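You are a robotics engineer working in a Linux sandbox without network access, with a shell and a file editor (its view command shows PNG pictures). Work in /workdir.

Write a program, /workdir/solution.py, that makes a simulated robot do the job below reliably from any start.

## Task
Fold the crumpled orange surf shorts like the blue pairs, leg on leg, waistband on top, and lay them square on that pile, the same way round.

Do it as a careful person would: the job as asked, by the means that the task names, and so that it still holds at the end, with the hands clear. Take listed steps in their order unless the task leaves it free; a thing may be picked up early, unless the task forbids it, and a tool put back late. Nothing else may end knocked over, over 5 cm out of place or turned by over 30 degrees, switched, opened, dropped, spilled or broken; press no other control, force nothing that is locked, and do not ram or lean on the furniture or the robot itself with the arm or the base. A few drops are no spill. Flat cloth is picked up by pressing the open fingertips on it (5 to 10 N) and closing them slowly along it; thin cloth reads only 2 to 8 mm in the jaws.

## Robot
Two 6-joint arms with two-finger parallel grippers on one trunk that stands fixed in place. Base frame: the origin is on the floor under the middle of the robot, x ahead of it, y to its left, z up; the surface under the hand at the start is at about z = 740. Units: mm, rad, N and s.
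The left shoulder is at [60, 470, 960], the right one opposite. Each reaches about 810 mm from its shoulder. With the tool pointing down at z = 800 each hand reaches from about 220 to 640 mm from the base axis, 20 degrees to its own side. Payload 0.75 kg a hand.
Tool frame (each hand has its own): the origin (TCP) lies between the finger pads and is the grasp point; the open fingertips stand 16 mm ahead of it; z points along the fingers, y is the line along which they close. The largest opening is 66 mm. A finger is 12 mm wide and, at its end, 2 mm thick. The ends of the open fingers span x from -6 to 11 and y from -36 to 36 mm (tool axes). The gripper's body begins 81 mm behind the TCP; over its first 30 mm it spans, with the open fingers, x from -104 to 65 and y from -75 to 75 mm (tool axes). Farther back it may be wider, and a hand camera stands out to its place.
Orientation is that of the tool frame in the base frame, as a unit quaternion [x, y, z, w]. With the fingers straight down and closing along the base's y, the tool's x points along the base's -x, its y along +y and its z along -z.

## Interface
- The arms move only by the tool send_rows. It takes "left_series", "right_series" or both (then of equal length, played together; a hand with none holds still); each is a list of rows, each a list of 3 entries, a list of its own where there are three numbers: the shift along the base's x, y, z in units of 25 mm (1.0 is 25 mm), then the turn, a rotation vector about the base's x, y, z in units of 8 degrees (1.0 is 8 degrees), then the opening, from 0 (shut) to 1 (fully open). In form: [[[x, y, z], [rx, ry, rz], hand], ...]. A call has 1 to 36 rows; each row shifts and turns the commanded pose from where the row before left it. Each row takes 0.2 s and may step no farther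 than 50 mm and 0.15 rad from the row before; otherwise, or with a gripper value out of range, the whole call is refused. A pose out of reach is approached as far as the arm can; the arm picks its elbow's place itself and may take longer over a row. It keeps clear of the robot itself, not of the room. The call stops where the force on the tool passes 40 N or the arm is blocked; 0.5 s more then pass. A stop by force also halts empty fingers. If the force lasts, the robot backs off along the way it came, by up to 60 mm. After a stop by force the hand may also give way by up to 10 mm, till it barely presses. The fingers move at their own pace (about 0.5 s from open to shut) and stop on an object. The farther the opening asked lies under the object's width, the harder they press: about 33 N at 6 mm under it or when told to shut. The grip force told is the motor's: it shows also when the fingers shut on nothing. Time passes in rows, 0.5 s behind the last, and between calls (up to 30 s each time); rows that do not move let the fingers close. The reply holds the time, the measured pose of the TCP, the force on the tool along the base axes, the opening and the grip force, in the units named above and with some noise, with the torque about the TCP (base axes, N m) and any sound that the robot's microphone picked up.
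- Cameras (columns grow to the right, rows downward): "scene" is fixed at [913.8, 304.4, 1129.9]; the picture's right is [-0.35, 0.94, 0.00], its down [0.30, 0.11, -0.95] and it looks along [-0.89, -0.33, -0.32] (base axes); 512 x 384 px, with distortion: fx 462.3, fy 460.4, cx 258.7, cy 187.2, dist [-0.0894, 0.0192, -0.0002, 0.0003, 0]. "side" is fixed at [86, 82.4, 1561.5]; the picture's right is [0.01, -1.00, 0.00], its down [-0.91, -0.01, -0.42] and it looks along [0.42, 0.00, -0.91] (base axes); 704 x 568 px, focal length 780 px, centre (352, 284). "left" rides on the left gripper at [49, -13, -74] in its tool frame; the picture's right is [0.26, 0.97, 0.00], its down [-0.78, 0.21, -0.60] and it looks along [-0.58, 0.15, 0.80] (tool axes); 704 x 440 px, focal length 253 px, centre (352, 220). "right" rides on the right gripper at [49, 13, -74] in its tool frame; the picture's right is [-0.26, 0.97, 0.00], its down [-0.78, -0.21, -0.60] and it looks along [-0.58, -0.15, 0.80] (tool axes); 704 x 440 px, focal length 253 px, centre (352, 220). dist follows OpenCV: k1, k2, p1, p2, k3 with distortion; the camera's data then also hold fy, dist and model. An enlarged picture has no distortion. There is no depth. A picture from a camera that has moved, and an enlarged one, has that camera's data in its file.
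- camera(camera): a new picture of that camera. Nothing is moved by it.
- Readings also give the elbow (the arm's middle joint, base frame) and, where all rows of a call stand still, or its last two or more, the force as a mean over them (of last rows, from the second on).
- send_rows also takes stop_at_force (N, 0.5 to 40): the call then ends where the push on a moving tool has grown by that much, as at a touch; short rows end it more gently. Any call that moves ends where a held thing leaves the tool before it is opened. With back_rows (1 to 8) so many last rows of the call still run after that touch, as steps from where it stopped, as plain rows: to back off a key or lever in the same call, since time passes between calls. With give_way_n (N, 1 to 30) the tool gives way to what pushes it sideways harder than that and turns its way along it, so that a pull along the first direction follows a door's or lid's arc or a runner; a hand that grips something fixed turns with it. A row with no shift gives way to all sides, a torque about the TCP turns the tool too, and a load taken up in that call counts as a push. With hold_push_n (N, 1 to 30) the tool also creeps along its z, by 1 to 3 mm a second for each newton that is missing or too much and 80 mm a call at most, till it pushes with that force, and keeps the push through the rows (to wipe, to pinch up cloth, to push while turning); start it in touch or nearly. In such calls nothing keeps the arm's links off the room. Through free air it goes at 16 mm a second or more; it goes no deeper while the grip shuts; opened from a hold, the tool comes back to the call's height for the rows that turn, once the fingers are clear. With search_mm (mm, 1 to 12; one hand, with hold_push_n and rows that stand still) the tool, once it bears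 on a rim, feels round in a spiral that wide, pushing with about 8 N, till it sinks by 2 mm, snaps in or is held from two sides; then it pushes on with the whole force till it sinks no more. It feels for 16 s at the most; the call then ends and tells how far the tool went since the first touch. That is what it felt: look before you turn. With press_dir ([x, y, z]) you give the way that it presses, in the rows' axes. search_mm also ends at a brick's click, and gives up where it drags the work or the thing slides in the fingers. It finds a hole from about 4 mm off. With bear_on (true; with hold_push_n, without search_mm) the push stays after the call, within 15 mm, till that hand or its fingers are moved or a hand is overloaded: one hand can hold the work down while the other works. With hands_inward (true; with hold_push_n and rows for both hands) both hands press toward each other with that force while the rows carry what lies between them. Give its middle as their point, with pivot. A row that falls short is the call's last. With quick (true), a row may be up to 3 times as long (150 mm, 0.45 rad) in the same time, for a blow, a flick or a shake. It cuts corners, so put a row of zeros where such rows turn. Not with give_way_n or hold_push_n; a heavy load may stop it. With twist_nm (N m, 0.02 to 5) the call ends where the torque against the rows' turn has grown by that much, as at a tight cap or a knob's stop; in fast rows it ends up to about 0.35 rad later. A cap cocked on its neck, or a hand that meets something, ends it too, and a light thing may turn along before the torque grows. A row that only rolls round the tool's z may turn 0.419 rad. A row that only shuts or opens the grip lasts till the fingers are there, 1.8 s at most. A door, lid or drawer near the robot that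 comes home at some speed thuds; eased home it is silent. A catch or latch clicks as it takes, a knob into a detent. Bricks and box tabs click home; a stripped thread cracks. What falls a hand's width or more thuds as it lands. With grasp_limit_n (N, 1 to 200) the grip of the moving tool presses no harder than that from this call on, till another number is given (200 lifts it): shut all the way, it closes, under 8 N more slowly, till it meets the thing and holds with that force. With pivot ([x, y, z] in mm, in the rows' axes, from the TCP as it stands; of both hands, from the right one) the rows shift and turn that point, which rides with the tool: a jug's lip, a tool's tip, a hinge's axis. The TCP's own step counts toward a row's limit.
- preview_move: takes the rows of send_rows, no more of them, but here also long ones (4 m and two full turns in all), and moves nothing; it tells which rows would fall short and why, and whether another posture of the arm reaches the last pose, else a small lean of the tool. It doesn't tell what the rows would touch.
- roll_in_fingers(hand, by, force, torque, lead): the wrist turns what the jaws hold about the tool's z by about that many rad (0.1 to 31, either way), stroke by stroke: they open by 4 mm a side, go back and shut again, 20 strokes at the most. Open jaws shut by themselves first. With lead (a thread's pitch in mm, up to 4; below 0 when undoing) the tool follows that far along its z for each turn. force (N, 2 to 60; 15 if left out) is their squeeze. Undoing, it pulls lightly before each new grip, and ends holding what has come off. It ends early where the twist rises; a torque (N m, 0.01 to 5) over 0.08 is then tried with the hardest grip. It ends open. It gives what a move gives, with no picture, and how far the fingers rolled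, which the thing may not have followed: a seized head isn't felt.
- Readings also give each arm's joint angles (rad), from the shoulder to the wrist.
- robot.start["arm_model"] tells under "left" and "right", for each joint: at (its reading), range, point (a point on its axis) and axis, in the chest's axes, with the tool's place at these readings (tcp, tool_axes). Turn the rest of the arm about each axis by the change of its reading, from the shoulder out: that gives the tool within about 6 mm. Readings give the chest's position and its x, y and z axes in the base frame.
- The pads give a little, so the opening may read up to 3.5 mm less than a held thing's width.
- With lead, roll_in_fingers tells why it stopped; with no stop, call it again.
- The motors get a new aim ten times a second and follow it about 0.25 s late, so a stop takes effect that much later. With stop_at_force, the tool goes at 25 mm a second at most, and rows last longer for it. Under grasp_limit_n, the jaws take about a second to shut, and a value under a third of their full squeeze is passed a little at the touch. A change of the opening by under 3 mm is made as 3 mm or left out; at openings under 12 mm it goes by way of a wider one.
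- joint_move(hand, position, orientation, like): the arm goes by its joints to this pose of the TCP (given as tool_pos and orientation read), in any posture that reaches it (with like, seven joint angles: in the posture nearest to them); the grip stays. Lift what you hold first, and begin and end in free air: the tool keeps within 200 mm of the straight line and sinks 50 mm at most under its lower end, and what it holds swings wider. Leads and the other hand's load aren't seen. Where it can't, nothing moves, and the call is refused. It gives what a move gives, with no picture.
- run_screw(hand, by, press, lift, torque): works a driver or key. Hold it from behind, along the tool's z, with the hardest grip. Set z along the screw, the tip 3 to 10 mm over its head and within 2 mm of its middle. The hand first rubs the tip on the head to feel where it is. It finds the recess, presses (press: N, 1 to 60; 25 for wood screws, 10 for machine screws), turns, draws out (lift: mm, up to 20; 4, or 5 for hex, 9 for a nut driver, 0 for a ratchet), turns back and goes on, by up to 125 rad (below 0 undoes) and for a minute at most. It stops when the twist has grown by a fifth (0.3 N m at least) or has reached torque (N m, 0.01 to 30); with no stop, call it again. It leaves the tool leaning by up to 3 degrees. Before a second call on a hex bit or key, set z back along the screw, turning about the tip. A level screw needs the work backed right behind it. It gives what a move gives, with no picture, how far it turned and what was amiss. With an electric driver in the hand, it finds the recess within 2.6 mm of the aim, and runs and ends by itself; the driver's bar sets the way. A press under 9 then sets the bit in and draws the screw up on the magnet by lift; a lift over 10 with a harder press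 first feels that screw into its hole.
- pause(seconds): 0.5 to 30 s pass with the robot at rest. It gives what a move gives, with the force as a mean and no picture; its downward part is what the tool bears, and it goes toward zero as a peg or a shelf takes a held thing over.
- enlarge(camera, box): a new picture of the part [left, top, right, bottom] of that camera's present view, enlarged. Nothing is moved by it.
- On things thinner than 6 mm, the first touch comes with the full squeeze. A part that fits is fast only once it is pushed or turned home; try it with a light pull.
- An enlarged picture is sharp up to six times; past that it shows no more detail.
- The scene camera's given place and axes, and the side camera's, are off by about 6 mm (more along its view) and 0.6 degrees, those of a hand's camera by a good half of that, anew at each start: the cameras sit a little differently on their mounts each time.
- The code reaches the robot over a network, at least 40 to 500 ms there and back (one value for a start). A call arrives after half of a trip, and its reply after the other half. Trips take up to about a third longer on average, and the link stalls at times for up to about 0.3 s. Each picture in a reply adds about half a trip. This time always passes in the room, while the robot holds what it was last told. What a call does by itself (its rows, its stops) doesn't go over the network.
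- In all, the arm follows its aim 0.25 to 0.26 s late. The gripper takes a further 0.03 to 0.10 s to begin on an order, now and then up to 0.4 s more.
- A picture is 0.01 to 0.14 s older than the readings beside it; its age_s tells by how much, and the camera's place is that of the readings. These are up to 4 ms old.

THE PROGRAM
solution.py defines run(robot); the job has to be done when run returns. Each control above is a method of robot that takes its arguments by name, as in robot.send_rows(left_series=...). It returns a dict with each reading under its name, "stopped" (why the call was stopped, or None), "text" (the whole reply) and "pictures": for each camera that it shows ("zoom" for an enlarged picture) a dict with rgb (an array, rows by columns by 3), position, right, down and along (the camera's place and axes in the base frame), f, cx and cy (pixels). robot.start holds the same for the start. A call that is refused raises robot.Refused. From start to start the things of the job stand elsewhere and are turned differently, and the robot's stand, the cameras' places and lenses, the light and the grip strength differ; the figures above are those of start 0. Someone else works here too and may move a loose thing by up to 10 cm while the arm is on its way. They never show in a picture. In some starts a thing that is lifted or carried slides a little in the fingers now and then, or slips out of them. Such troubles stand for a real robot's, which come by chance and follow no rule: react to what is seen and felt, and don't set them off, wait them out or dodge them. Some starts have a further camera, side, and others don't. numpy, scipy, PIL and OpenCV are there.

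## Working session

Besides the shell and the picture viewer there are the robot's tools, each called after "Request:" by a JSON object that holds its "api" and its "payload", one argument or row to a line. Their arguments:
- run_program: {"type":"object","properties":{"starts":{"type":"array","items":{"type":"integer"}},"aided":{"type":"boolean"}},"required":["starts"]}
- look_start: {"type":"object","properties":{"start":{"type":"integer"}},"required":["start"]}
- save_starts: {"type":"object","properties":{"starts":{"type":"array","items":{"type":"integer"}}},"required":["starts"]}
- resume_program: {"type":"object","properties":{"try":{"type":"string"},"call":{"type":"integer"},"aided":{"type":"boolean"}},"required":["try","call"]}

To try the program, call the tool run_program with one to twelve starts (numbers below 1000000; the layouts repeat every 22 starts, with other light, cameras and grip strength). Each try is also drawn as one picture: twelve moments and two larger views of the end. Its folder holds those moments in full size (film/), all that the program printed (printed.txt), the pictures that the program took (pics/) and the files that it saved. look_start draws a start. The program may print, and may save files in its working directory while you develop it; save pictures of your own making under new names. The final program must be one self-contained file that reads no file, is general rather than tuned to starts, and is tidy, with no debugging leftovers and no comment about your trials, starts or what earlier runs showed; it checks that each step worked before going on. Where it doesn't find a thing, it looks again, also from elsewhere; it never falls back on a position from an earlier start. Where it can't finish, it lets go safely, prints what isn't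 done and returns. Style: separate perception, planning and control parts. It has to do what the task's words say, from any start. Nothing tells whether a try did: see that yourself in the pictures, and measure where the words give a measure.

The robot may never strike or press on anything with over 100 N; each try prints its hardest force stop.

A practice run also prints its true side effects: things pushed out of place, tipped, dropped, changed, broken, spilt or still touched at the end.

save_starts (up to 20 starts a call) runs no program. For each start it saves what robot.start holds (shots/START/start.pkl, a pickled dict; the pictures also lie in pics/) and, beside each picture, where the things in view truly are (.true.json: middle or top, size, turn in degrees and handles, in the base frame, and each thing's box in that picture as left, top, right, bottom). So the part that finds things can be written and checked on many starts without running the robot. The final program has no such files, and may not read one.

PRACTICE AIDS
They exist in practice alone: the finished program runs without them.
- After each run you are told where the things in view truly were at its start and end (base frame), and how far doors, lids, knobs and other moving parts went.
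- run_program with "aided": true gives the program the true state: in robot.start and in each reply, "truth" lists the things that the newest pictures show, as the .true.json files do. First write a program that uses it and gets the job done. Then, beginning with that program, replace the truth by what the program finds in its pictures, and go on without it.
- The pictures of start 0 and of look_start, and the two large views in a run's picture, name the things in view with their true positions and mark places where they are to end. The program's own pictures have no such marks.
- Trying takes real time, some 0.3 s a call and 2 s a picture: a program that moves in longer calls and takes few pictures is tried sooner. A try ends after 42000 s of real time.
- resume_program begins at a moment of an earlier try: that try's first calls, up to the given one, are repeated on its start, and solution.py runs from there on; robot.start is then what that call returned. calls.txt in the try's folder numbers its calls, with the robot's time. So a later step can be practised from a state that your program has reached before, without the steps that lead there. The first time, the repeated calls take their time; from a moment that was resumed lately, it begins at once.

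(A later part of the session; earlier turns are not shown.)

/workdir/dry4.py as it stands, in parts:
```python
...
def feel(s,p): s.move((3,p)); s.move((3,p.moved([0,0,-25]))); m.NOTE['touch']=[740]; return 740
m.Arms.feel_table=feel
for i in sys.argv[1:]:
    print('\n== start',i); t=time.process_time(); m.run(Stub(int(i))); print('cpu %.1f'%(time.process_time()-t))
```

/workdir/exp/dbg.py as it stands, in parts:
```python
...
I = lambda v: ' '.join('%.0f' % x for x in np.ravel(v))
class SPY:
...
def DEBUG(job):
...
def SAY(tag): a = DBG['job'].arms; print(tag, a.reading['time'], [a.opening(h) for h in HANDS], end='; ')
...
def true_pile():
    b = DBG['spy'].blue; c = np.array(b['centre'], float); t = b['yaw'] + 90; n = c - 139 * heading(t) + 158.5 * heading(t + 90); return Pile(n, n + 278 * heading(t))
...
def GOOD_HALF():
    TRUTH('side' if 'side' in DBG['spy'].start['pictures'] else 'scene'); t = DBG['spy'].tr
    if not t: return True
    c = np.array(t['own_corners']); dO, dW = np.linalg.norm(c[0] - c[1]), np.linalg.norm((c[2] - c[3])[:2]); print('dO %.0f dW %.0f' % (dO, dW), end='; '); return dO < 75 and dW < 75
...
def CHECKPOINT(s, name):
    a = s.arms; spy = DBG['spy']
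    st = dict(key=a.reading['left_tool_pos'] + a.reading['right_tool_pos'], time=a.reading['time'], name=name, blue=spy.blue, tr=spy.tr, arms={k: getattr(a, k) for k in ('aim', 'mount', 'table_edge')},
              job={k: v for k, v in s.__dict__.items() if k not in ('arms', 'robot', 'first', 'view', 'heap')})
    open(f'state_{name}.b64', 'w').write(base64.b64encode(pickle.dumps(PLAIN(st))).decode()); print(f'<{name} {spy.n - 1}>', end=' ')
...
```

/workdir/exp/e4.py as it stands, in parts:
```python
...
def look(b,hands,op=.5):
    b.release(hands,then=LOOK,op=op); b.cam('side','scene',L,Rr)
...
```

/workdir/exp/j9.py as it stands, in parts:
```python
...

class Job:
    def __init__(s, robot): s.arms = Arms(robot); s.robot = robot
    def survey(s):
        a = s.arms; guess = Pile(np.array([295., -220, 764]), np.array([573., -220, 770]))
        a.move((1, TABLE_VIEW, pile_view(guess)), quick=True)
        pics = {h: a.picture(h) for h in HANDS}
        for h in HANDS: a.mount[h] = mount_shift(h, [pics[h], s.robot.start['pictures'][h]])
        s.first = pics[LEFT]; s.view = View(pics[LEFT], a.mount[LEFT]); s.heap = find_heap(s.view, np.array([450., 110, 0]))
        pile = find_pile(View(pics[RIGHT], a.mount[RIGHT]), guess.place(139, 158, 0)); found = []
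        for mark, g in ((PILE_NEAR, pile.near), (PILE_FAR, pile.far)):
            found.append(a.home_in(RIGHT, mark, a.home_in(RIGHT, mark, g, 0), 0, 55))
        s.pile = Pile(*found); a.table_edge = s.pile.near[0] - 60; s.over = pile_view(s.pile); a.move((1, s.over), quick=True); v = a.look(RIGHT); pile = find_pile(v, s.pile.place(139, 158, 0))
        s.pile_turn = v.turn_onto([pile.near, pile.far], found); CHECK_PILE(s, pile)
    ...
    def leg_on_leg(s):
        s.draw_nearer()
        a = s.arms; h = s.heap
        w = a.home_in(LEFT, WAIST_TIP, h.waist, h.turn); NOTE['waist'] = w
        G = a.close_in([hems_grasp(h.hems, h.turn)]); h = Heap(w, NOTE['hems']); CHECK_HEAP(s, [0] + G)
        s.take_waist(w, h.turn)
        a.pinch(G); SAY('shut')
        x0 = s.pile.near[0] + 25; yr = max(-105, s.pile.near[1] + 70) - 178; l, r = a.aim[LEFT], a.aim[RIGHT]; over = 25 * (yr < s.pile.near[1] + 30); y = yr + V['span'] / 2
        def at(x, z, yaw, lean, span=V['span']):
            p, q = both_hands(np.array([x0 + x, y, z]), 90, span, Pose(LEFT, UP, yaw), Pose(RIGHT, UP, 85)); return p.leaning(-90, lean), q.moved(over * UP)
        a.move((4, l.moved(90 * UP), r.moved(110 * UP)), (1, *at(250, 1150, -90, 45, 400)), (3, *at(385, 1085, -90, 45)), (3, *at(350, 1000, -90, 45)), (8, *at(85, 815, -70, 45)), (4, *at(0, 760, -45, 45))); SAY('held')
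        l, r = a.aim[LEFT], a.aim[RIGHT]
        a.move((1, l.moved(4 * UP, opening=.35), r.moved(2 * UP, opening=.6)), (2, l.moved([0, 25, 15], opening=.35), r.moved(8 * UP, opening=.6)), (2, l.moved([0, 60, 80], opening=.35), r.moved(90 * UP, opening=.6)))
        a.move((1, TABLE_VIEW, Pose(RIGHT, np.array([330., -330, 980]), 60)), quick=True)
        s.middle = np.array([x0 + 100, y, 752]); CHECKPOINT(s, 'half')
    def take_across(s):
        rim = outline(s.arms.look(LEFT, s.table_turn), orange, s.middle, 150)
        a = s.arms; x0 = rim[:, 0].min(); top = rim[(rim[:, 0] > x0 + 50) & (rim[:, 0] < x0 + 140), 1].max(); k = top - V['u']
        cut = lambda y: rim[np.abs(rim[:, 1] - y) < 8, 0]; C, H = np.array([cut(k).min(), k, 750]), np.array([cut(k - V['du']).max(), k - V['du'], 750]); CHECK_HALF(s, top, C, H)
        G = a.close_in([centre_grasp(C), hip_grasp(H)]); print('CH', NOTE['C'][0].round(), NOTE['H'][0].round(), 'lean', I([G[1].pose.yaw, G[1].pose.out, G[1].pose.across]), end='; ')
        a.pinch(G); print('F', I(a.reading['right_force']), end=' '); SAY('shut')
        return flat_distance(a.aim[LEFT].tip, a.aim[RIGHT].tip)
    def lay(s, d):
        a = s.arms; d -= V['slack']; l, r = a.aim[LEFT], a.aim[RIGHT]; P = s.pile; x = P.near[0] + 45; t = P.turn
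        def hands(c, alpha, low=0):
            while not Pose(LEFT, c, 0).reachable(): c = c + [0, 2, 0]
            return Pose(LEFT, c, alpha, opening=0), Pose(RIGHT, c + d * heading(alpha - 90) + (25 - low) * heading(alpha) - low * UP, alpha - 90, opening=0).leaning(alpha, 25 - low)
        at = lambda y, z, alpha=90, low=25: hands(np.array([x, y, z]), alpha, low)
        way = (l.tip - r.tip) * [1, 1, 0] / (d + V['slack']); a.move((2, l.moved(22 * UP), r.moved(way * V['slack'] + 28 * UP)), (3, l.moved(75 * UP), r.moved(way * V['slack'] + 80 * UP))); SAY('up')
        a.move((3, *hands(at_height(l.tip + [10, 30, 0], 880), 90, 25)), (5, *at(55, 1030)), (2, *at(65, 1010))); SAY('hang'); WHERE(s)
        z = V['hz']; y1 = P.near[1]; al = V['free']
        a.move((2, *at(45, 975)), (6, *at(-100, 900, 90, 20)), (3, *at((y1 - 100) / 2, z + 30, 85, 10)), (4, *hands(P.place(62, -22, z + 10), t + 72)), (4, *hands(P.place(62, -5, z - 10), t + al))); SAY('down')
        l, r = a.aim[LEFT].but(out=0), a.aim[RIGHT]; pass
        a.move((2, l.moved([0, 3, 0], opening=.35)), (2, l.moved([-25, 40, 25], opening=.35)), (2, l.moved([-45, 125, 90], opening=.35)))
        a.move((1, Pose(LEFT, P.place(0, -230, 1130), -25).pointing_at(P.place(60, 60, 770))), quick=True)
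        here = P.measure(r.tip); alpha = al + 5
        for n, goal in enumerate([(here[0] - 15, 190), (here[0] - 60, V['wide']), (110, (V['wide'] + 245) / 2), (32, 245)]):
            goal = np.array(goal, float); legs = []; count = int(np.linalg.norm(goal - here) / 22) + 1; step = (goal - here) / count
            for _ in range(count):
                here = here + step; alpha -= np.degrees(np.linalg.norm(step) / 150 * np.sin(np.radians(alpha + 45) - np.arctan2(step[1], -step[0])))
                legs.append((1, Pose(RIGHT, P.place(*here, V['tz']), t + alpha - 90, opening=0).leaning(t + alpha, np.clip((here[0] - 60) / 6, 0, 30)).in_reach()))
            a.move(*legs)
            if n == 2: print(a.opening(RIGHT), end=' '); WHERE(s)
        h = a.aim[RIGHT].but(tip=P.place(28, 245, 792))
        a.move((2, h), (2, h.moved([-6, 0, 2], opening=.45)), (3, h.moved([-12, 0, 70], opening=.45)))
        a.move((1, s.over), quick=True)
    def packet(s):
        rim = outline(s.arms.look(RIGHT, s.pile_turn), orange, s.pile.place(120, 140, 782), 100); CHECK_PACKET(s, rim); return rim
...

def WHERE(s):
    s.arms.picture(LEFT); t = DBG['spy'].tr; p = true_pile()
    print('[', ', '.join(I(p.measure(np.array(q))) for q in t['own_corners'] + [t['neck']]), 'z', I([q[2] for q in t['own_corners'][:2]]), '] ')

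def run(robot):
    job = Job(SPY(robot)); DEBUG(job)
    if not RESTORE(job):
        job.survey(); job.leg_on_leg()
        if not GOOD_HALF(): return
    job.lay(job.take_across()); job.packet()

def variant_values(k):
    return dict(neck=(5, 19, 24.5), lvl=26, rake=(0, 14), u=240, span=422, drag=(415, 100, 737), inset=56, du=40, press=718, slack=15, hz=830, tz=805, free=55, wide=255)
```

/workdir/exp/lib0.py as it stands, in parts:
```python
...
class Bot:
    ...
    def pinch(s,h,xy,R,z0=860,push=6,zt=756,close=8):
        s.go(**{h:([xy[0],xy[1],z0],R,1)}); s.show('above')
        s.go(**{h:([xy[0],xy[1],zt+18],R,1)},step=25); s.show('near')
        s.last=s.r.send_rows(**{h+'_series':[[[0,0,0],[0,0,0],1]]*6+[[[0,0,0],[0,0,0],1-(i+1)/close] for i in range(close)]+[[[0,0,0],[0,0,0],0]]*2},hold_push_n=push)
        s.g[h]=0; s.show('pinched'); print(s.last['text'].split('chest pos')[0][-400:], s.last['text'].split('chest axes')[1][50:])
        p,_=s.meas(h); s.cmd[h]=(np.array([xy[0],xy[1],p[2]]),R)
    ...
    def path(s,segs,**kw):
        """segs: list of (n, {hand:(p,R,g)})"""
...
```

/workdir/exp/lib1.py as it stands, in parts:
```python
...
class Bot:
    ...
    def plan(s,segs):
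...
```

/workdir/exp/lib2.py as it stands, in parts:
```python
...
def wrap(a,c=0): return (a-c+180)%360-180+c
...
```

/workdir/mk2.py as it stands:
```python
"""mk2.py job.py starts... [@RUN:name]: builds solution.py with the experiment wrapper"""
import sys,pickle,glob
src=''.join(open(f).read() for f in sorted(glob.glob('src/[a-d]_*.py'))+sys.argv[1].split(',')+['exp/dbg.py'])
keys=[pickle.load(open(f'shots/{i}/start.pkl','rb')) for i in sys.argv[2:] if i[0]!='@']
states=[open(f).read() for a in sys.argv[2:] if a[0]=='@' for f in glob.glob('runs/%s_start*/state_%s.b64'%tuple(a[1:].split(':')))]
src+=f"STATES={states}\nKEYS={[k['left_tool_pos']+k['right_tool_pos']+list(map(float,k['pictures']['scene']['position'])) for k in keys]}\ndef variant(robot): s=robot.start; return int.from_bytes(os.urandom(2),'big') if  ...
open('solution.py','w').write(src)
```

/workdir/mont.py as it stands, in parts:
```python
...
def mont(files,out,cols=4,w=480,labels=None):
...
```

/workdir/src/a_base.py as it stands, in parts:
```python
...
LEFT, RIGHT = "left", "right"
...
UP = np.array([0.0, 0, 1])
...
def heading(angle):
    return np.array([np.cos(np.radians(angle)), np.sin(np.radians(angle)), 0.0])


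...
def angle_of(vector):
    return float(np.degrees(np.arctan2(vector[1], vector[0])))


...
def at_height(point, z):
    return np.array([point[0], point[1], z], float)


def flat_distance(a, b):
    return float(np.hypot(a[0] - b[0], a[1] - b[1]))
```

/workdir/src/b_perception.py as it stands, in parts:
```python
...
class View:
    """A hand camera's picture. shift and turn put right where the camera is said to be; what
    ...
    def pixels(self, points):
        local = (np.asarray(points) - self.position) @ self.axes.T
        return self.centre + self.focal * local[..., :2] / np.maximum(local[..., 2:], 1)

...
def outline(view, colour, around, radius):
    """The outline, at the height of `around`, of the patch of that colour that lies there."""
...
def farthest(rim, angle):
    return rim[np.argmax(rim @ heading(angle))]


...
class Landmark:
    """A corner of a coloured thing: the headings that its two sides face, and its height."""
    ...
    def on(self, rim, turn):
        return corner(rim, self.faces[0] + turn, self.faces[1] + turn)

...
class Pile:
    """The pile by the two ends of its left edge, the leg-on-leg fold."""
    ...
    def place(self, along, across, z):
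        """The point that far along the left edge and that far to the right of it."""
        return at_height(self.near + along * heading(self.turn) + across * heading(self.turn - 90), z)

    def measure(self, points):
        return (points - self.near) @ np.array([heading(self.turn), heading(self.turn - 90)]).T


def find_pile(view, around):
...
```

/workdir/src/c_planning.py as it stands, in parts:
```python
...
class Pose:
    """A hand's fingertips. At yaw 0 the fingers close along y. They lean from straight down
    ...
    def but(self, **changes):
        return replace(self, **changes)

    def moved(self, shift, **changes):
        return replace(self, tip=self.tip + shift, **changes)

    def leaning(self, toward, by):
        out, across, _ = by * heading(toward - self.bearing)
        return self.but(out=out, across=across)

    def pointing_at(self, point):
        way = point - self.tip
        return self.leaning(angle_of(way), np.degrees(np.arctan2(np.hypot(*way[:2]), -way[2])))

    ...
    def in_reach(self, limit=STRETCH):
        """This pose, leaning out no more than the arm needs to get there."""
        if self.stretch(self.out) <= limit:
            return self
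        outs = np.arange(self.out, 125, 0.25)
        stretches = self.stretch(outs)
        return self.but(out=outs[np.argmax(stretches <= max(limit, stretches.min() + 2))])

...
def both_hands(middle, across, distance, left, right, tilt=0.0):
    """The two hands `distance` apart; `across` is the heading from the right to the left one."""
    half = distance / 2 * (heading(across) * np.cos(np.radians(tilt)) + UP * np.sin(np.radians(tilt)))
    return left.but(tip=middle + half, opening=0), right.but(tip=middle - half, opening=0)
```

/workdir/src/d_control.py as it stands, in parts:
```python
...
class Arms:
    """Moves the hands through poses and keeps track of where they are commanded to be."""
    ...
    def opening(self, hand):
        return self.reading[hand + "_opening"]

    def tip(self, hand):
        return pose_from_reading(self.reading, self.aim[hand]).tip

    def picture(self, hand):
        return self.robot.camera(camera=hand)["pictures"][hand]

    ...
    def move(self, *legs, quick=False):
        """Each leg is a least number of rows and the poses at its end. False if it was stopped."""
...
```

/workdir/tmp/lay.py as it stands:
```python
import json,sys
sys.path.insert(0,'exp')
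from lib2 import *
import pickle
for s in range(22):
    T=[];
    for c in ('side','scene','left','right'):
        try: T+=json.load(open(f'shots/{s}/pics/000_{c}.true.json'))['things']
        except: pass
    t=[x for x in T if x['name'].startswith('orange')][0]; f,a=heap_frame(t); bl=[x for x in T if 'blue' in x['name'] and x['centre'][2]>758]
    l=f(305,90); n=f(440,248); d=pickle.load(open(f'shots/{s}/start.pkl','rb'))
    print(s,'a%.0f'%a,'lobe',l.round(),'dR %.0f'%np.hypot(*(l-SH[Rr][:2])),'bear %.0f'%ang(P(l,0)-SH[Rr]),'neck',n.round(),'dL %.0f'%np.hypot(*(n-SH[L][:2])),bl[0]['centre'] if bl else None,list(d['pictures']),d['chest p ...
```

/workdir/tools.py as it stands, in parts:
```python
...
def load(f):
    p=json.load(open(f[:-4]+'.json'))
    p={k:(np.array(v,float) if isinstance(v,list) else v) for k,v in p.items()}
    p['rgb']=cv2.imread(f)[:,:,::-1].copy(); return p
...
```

View /workdir/tmp/m1.png

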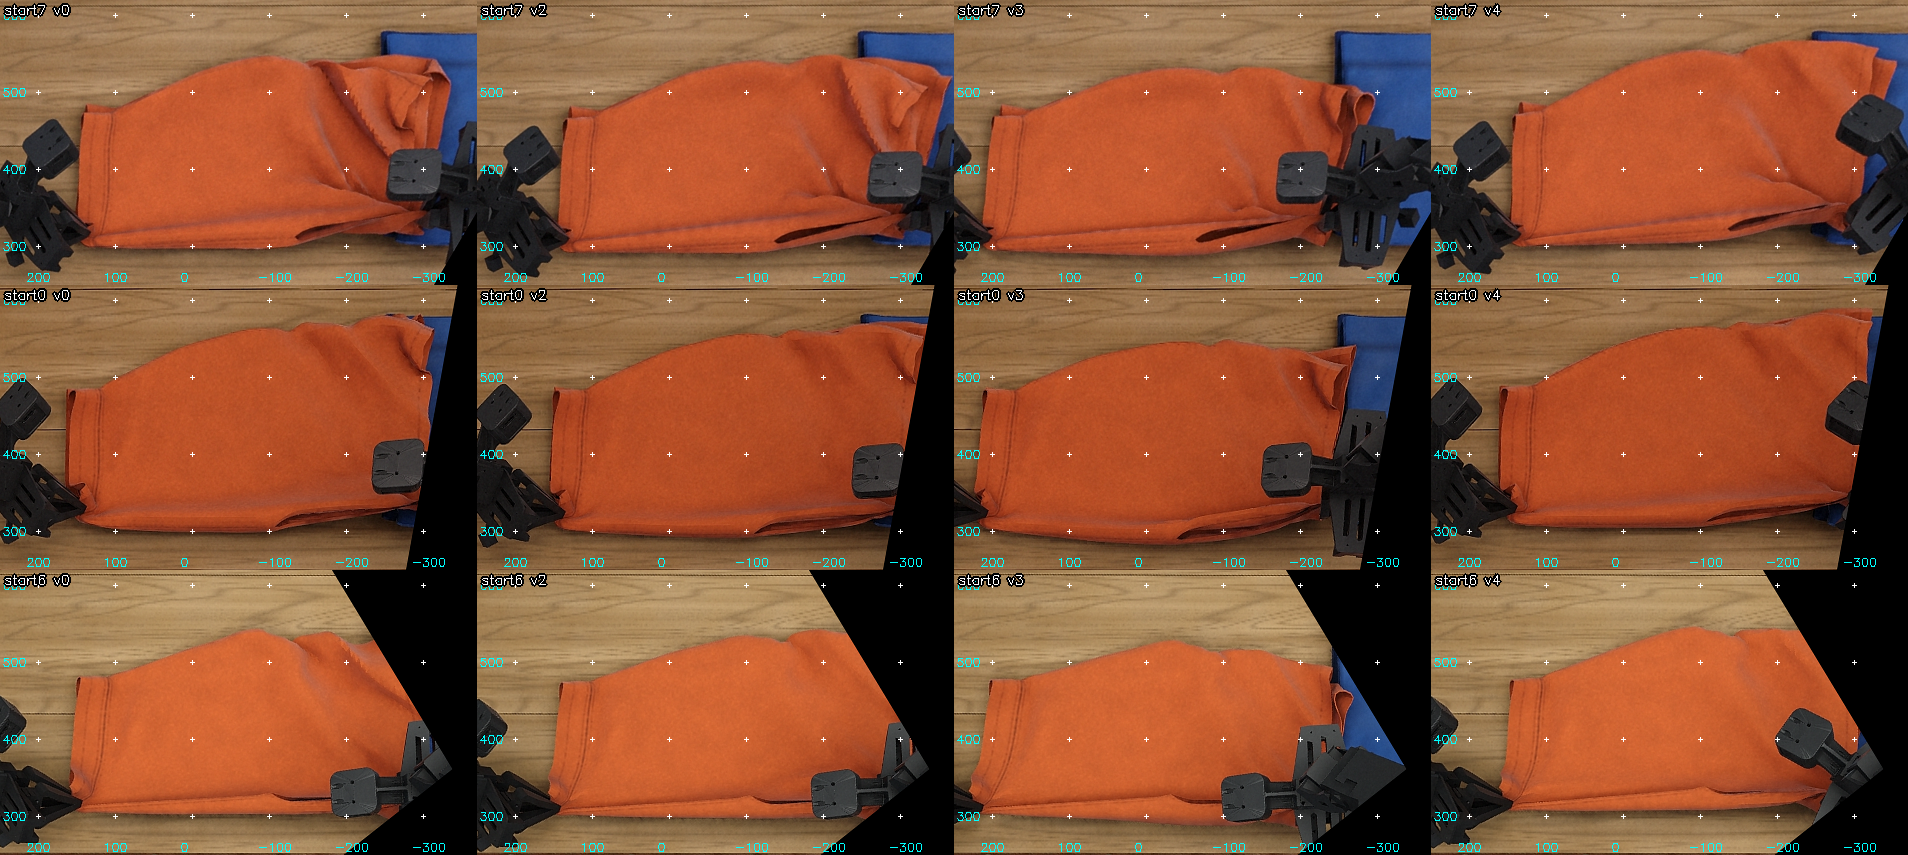

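```bash
cd /workdir && cat > tmp/wv.py <<'E'
import sys,pickle,numpy as np,cv2
sys.path.insert(0,'/workdir'); from mont import mont
exec(''.join(open('/workdir/src/'+f).read() for f in ['a_base.py','b_perception.py','c_planning.py']))
AX=np.array([[0.2565,0.9666,0.0],[-0.775,0.2062,-0.5974],[-0.5776,0.1525,0.8021]])
st=pickle.load(open('/workdir/shots/0/start.pkl','rb')); base=np.asarray(st['pictures']['left']['rgb'])[:,:,::-1]
ims=[];labs=[]
for near in [(294,-252),(344,-202)]:
  P=Pile(np.array([*near,764.]),np.array([near[0]+278,near[1]+5,770.]))
  for (a,c,z),yaw,tg in [((0,-230,1130),-25,(60,60)),((40,-200,1060),-90,(130,-20)),((40,-200,1060),-60,(90,-20)),((30,-190,1080),-75,(110,0))]:
    p=Pose(LEFT,P.place(a,c,z),yaw).pointing_at(P.place(*tg,770)); q=p.in_reach(); R=q.axes
    v=View(dict(rgb=base,position=q.tip-16*R[:,2]+R@[48.8,-12.8,-73.6],right=R@AX[0],down=R@AX[1],along=R@AX[2],f=253,cx=352,cy=220)); im=base.copy()
    cv2.polylines(im,[v.pixels(np.array([P.place(*k,770) for k in [(0,0),(278,0),(278,185),(200,220),(200,317),(0,275)]])).astype(np.int32)],True,(255,0,0),2)
    for k in [(265,-85),(260,-40),(270,15),(5,0),(60,-10),(145,-210)]: cv2.circle(im,tuple(int(u) for u in v.pixels(P.place(*k,780))),4,(0,255,0),-1)
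    ims.append(im[:300]); labs.append('%s out %.0f->%.0f cam %s'%(yaw,p.out,q.out,P.measure(v.position).round()))
mont(ims,'/workdir/tmp/a2.png',4,470,labs)
E
python tmp/wv.py; python tmp/lay.py | cut -c1-150
```

```text
0 a0 lobe [305.  90.] dR 611 bear 66 neck [440. 248.] dL 440 [436.0, -410.0, 764.0] ['scene', 'right', 'left', 'side'] [0.2, 0.1, 960.0]
1 a-18 lobe [329.  86.] dR 618 bear 64 neck [505. 196.] dL 523 None ['scene', 'right', 'left', 'side'] [-0.2, -0.1, 960.0]
2 a-26 lobe [326. 148.] dR 673 bear 67 neck [516. 231.] dL 515 [436.0, -410.0, 764.0] ['scene', 'right', 'left', 'side'] [0.1, 0.2, 959.9]
3 a-16 lobe [332.  73.] dR 608 bear 63 neck [506. 188.] dL 528 [436.0, -360.0, 764.0] ['scene', 'right', 'left', 'side'] [0.0, -0.1, 959.9]
4 a-28 lobe [376.  96.] dR 648 bear 61 neck [569. 173.] dL 589 [436.0, -410.0, 764.0] ['scene', 'right', 'left', 'side'] [-0.0, -0.1, 960.1]
5 a-6 lobe [340. -12.] dR 537 bear 59 neck [491. 131.] dL 549 [436.0, -410.0, 764.0] ['scene', 'right', 'left', 'side'] [-0.1, -0.1, 960.2]
6 a0 lobe [309.   6.] dR 537 bear 62 neck [444. 164.] dL 491 None ['scene', 'right', 'left', 'side'] [0.2, -0.2, 960.2]
7 a-2 lobe [349. -10.] dR 543 bear 58 neck [489. 143.] dL 540 [436.0, -410.0, 764.0] ['scene', 'right', 'left', 'side'] [0.1, 0.0, 960.1]
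8 a-14 lobe [309.  96.] dR 619 bear 66 neck [479. 216.] dL 490 [436.0, -410.0, 764.0] ['scene', 'right', 'left', 'side'] [0.1, 0.1, 960.0]
9 a6 lobe [344. 112.] dR 648 bear 64 neck [461. 284.] dL 442 [436.0, -310.0, 764.0] ['scene', 'right', 'left', 'side'] [0.1, -0.0, 960.1]
10 a-13 lobe [322.  23.] dR 558 bear 62 neck [488. 147.] dL 536 None ['scene', 'right', 'left', 'side'] [-0.1, 0.1, 960.1]
11 a-18 lobe [327.  76.] dR 608 bear 64 neck [505. 183.] dL 529 [436.0, -410.0, 764.0] ['scene', 'right', 'left', 'side'] [0.1, -0.1, 960.1]
12 a-9 lobe [349.  -6.] dR 547 bear 58 neck [508. 128.] dL 564 [436.0, -410.0, 764.0] ['scene', 'right', 'left', 'side'] [-0.1, 0.2, 960.1]
13 a-23 lobe [358. 160.] dR 697 bear 65 neck [545. 251.] dL 532 [486.0, -360.0, 764.0] ['scene', 'right', 'left', 'side'] [-0.2, 0.0, 959.9]
14 a-18 lobe [307. 145.] dR 663 bear 68 neck [484. 254.] dL 476 None ['scene', 'right', 'left', 'side'] [-0.0, -0.1, 960.0]
15 a-5 lobe [325.  51.] dR 585 bear 63 neck [473. 197.] dL 496 [436.0, -410.0, 764.0] ['scene', 'right', 'left', 'side'] [0.1, 0.1, 960.0]
16 a7 lobe [322.  45.] dR 578 bear 63 neck [437. 218.] dL 454 [436.0, -410.0, 764.0] ['scene', 'right', 'left', 'side'] [0.0, 0.1, 959.8]
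17 a-7 lobe [296. 111.] dR 627 bear 68 neck [449. 252.] dL 446 [436.0, -310.0, 764.0] ['scene', 'right', 'left', 'side'] [-0.1, -0.2, 959.9]
18 a-12 lobe [335.  20.] dR 562 bear 61 neck [500. 146.] dL 546 [436.0, -410.0, 764.0] ['scene', 'right', 'left', 'side'] [0.0, -0.0, 960.0]
19 a4 lobe [317. 157.] dR 678 bear 68 neck [440. 324.] dL 407 [436.0, -310.0, 764.0] ['scene', 'right', 'left', 'side'] [0.2, 0.0, 959.8]
20 a-19 lobe [310. 221.] dR 735 bear 70 neck [489. 327.] dL 452 [436.0, -310.0, 764.0] ['scene', 'right', 'left', 'side'] [-0.0, 0.1, 959.8]
21 a-24 lobe [343. 107.] dR 642 bear 64 neck [530. 197.] dL 543 [436.0, -360.0, 764.0] ['scene', 'right', 'left', 'side'] [-0.1, -0.1, 960.1]
```

View /workdir/tmp/a2.png

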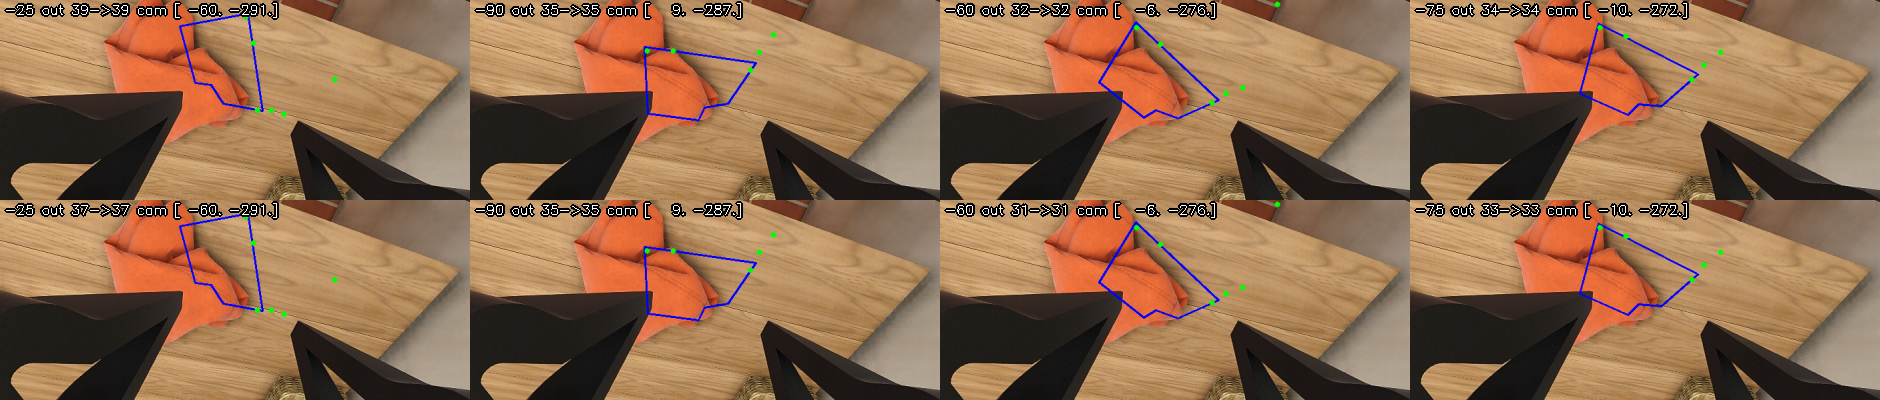

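```bash
cd /workdir && cat >> src/b_perception.py <<'E'


FOLD_CORNER = Landmark(orange, (90, 180), 782)
BAND_END = Landmark(orange, (15, 90), 786)


def find_packet(view, around, turn):
    """The folded shorts by the ends of their left edge, like the pile; the turn is a guess."""
    rim = outline(view, orange, at_height(around, FOLD_CORNER.z), 130)
    if rim is None:
        return None
    for _ in range(3):
        ends = [farthest(rim, turn + 135), farthest(rim, turn + 50)]
        turn = angle_of(ends[1] - ends[0])
    ends = [mark.on(rim[np.linalg.norm(rim - end, axis=1) < 55], turn)
            for mark, end in zip((FOLD_CORNER, BAND_END), ends)]
    return Pile(*ends)
E
cat >> src/c_planning.py <<'E'


# The folded shorts follow the corner that they are towed by as a trailer does. Its axle lies
# this far from that corner, in this direction from their left edge.
TRAILER_LENGTH, TRAILER_ANGLE = 190.0, 40.0


def turned(vector, angle):
    return Rotation.from_rotvec(np.radians(angle) * UP).apply(vector)


def trailing(turn, start, end):
    """How the shorts are turned once their corner is towed from start to end."""
    off = np.radians(wrap(turn + TRAILER_ANGLE - angle_of(start - end)))
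    left = 2 * np.arctan(np.tan(off / 2) * np.exp(-flat_distance(start, end) / TRAILER_LENGTH))
    return turn + np.degrees(left - off)


def plan_tow(grip, packet, middle, turn):
    """The way point and the end of the tow that brings the packet's middle and turn there."""
    arm = (grip - packet.place(packet.length / 2, 140, grip[2]))
    plans = []
    for bulge in np.linspace(-0.3, 0.3, 25):
        final = turn
        for _ in range(3):
            end = at_height(middle, grip[2]) + turned(arm, final - packet.turn)
            via = (grip + end) / 2 + bulge * turned(end - grip, 90)
            final = (final + trailing(trailing(packet.turn, grip, via), via, end)) / 2
        plans.append((abs(final - turn) + 2 * abs(bulge), bulge, via, end))
    return min(plans, key=lambda plan: plan[:2])[2:]
E
cp exp/j9.py exp/j11.py; python - <<'E'
s=open('exp/j11.py').read()
s=s.replace("class Job:","""def watch_pose(pile):
    return Pose(LEFT, pile.place(30, -190, 1080), -75).pointing_at(pile.place(110, 10, 770))

class Job:""")
s=s.replace("a.move((1, s.over), quick=True); v = a.look(RIGHT); pile = find_pile(v","a.move((1, s.over, watch_pose(s.pile)), quick=True); s.watched = find_pile(a.look(LEFT), s.pile.place(139, 158, 0)); print('watched', I(s.pile.measure(np.array([s.watched.near, s.watched.far]))), end='; '); v = a.look(RIGHT); pile = find_pile(v")
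s=s.replace("a.pinch(G); SAY('shut')\n        x0","a.pinch(G); SAY('shut')\n        x0")
a=s.index("        def at(x, z, yaw, lean, span=V['span']):"); b=s.index("SAY('held')")
s=s[:a]+'''        def at(x, z, yaw, dy, more=0):
            p, q = both_hands(np.array([x0 + x, y + dy, z]), 90, V['span'] + more, Pose(LEFT, UP, yaw), Pose(RIGHT, UP, V['ryaw'])); return p.leaning(-90, 45), q.moved(over * UP)
        a.move((4, l.moved(90 * UP), r.moved(110 * UP))); SAY('up'); a.picture(RIGHT)
        a.move((1, *at(250, 1150, -90, -25, -22)), (3, *at(385, 1085, -90, -50)), (3, *at(350, 1000, -90, -50)), (7, *at(110, 830, -75, -50)), (3, *at(30, 778, -55, V['pull'] - 35, 5)), (2, *at(0, 760, -45, V['pull'], 10))); '''+s[b:]
s=s.replace("s.middle = np.array([x0 + 100, y, 752]); CHECKPOINT(s, 'half')","s.middle = np.array([x0 + 100, y, 752])")
a=s.index("        a.move((1, Pose(LEFT, P.place(0, -230, 1130), -25)"); b=s.index("    def packet(s):")
s=s[:a]+'''        a.move((1, watch_pose(P)), quick=True); s.turn = t + al; start = P.measure(r.tip)
        s.tow(P.place(start[0] - 15, 190, V['tz'])); s.tow(P.place(start[0] - 55, 250, V['tz']))
        for _ in range(6):
            packet = s.watch(); grip = at_height(a.tip(RIGHT), V['tz']); lag = (a.aim[RIGHT].tip - grip) * [1, 1, 0]
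            via, end = plan_tow(grip, packet, P.place(139, 140 + V['shift'], 0), t + V['skew']); print('h', I(P.measure(grip)), 'via', I(P.measure(via)), 'end', I(P.measure(end)))
            if flat_distance(grip, end) < 28: break
            s.tow(via + lag)
        h = a.aim[RIGHT].but(tip=at_height(end + lag, 792))
        a.move((2, h), (2, h.moved([-6, 0, 2], opening=.45)), (3, h.moved([-12, 0, 70], opening=.45)))
        a.move((1, s.over), quick=True); s.watch()
    def tow(s, goal):
        a = s.arms; here = a.aim[RIGHT].tip; count = int(flat_distance(goal, here) / 22) + 1; legs = []
        for there in np.linspace(here, goal, count + 1)[1:]:
            s.turn = trailing(s.turn, here, there); here = there
            legs.append((1, Pose(RIGHT, here, s.turn - 90, opening=0).leaning(s.turn, np.clip((s.pile.measure(here)[0] - 60) / 6, 0, 30)).in_reach()))
        a.move(*legs)
    def watch(s):
        a = s.arms; W = s.watched; P = s.pile; seen = find_packet(a.look(LEFT), W.place(150, 60, 0), s.turn - P.turn + W.turn)
        packet = Pile(*[P.place(*W.measure(p), 782) for p in (seen.near, seen.far)]); t = DBG['spy'].tr; p = true_pile() if DBG['spy'].blue else P
        print(' pred %.0f saw %.0f' % (s.turn - P.turn, packet.turn - P.turn), 'C', I(P.measure(packet.near)), 'N', I(P.measure(packet.far)), '/', I(p.measure(np.array(t['neck']))) if t else '', a.opening(RIGHT), end=' '); s.turn = packet.turn
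        return packet
'''+s[b:]
a=s.index("def run(robot):")
s=s[:a]+'''def run(robot):
    job = Job(SPY(robot)); DEBUG(job); job.survey(); job.leg_on_leg()
    if not GOOD_HALF(): return
    job.lay(job.take_across()); job.packet()

def variant_values(k):
    return dict(neck=(5, 19, 24.5), lvl=26, rake=(0, 14), u=245, span=422, drag=(415, 100, 737), inset=42, du=[42, 55][k // 2 % 2], press=718, slack=18, hz=830, tz=805, free=52, ryaw=[45, 85, 45][k // 4], pull=[10, 35][k % 2], shift=8, skew=-2)
'''
s=s.replace("SAY('hang'); WHERE(s)","SAY('hang'); HANG(s)").replace("def WHERE(s):","""def HANG(s):
    s.arms.picture(RIGHT); s.arms.picture(LEFT); t = DBG['spy'].tr; h = s.arms.tip(RIGHT); print('[', ', '.join(I(np.subtract(q, h)[[0, 2]]) for q in t['own_corners'] + [t['neck']]), ']', end=' ')

def WHERE(s):""")
open('exp/j11.py','w').write(s)
d=open('dry4.py').read()
d=d.replace("m.Arms.feel_table=feel","""m.Arms.feel_table=feel
if hasattr(m.Job,'watch'):
    def watch(s):
        g=s.arms.tip('right'); c=g+m.turned([-25,240,0],s.turn); print('skew %.0f'%(s.turn-s.pile.turn),end=' '); return m.Pile(c,c+270*m.heading(s.turn))
    m.Job.watch=watch""")
open('dry4.py','w').write(d)
E
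python mk2.py exp/j11.py 7 6 15 1 2 4 9 13 14 19 20 21 && python dry4.py 7 6 2 9 13 20 2>&1 | grep -E "PLAN|==|Error|error|line|skew" | sed -E 's/.*down/down/' | cut -c1-220
```

```text
== start 7
down 68.6 [5, 5]; skew 38 h 176 250 via 100 262 end 26 244
skew 18 h 100 262 via 62 255 end 26 244
skew 8 h 62 255 via 44 250 end 26 244
skew 3 h 44 250 via 35 247 end 26 244
skew 3 
== start 6
down 68.6 [5, 5]; skew 38 h 173 250 via 98 269 end 26 244
skew 19 h 98 269 via 61 258 end 26 244
skew 9 h 61 258 via 43 251 end 26 244
skew 3 h 43 251 via 34 248 end 26 244
skew 3 seen -18 267 -20 297 | O0 183 297, O1 183 297, W2 263 168, W3 263 168, N 266 -17 top 825 t 84.39999999999999; cpu 1.3
== start 2
down 78.7 [5, 5]; skew 38 h 171 250 via 97 273 end 26 244
skew 20 h 97 273 via 61 260 end 26 244
skew 9 h 61 260 via 43 252 end 26 244
skew 3 h 43 252 via 34 248 end 26 244
skew 3 seen -16 268 -20 297 | O0 183 297, O1 183 297, W2 263 168, W3 263 168, N 266 -17 top 825 t 94.5; cpu 1.1
== start 9
down 78.1 [5, 5]; skew 38 h 175 250 via 100 266 end 26 244
skew 19 h 100 266 via 63 255 end 26 244
skew 8 h 63 255 via 44 249 end 26 244
skew 3 h 44 249 via 35 247 end 26 244
skew 3 seen -18 269 -20 300 | O0 183 297, O1 183 297, W2 263 168, W3 263 168, N 266 -17 top 825 t 93.7; cpu 0.9
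== start 13
  PLAN 28 left reach 613 q4 [-52. -53. -53. -53. -54. -54. -54. -54. -54. -53. -53. -52. -51. -50. -57. -66. -78. -88. -93. -88. -86. -79. -81. -79. -76. -72. -67. -63. -58. -64. -71. -78. -82. -85.] q5 32.0 89.0 q6 -126
down 79.7 [5, 5]; skew 38 h 178 250 via 101 259 end 26 244
skew 18 h 101 259 via 64 251 end 26 244
skew 7 h 64 251 via 45 248 end 26 244
skew 3 h 45 248 via 35 246 end 26 244
skew 3 seen -18 270 -19 300 | O0 183 297, O1 183 297, W2 263 168, W3 263 168, N 266 -17 top 825 t 95.3; cpu 1.4
== start 20
  PLAN 13 right reach 492 q4 [-8. -7. -6. -6. -5. -0. -0.] q5 6.0 89.0 q6 -72.0 -47.0
  PLAN 14 right reach 528 q4 [-0. -0. -0.] q5 6.0 6.0 q6 -73.0 -72.0
  PLAN 26 right reach 576 q4 [-0. -0. -0. -0. -0. -0. -0. -0. -0. -0. -0. -0. -0. -0.] q5 7.0 12.0 q6 -74.0 -73.0
down 79.9 [5, 5]; skew 38 h 178 250 via 101 259 end 26 244
skew 18 h 101 259 via 63 253 end 26 244
skew 8 h 63 253 via 44 249 end 26 244
skew 3 h 44 249 via 35 246 end 26 244
skew 3 seen -17 266 -20 292 | O0 183 297, O1 183 297, W2 263 168, W3 263 168, N 266 -17 top 825 t 95.5; cpu 1.5
```

```bash
cd /workdir && python - <<'E'
s=open('exp/j11.py').read()
s=s.replace("s.tow(P.place(start[0] - 15, 190, V['tz'])); s.tow(P.place(start[0] - 55, 250, V['tz']))","s.tow(P.place(start[0] - 5, 190, V['tz'])); s.tow(P.place(start[0] - 35, 255, V['tz']))")
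s=s.replace("(3, *at(385, 1085, -90, -50)), (3, *at(350, 1000, -90, -50))","(3, *at(min(385, 705 - x0), 1085, -90, -50)), (3, *at(min(350, 690 - x0), 1000, -90, -50))")
open('exp/j11.py','w').write(s)
E
python mk2.py exp/j11.py 7 6 15 1 2 4 9 13 14 19 20 21 && python dry4.py 7 13 21 2>&1 | grep -E "PLAN|==|Error|error|line|skew" | sed -E 's/.*down/down/' | cut -c1-120
```

```text
== start 7
down 68.6 [5, 5]; skew 42 h 196 255 via 111 250 end 26 244
skew 18 h 111 250 via 68 247 end 26 244
skew 7 h 68 247 via 47 245 end 26 244
skew 2 h 47 245 via 36 245 end 26 244
skew 2 
== start 13
down 79.3 [5, 5]; skew 42 h 198 255 via 112 245 end 26 244
skew 17 h 112 245 via 69 245 end 26 244
skew 7 h 69 245 via 47 244 end 26 244
skew 2 h 47 244 via 36 244 end 26 244
skew 2 seen -18 270 -19 300 | O0 183 297, O1 183 297, W2 263 168, W3 263 168, N 266 -17 top 825 t 94.89999999999999; cpu
== start 21
down 78.3 [5, 5]; skew 42 h 198 255 via 112 245 end 26 244
skew 17 h 112 245 via 69 245 end 26 244
skew 7 h 69 245 via 47 245 end 26 244
skew 2 h 47 245 via 36 244 end 26 244
skew 2 seen -18 269 -20 298 | O0 183 297, O1 183 297, W2 263 168, W3 263 168, N 266 -17 top 825 t 93.89999999999999; cpu
```

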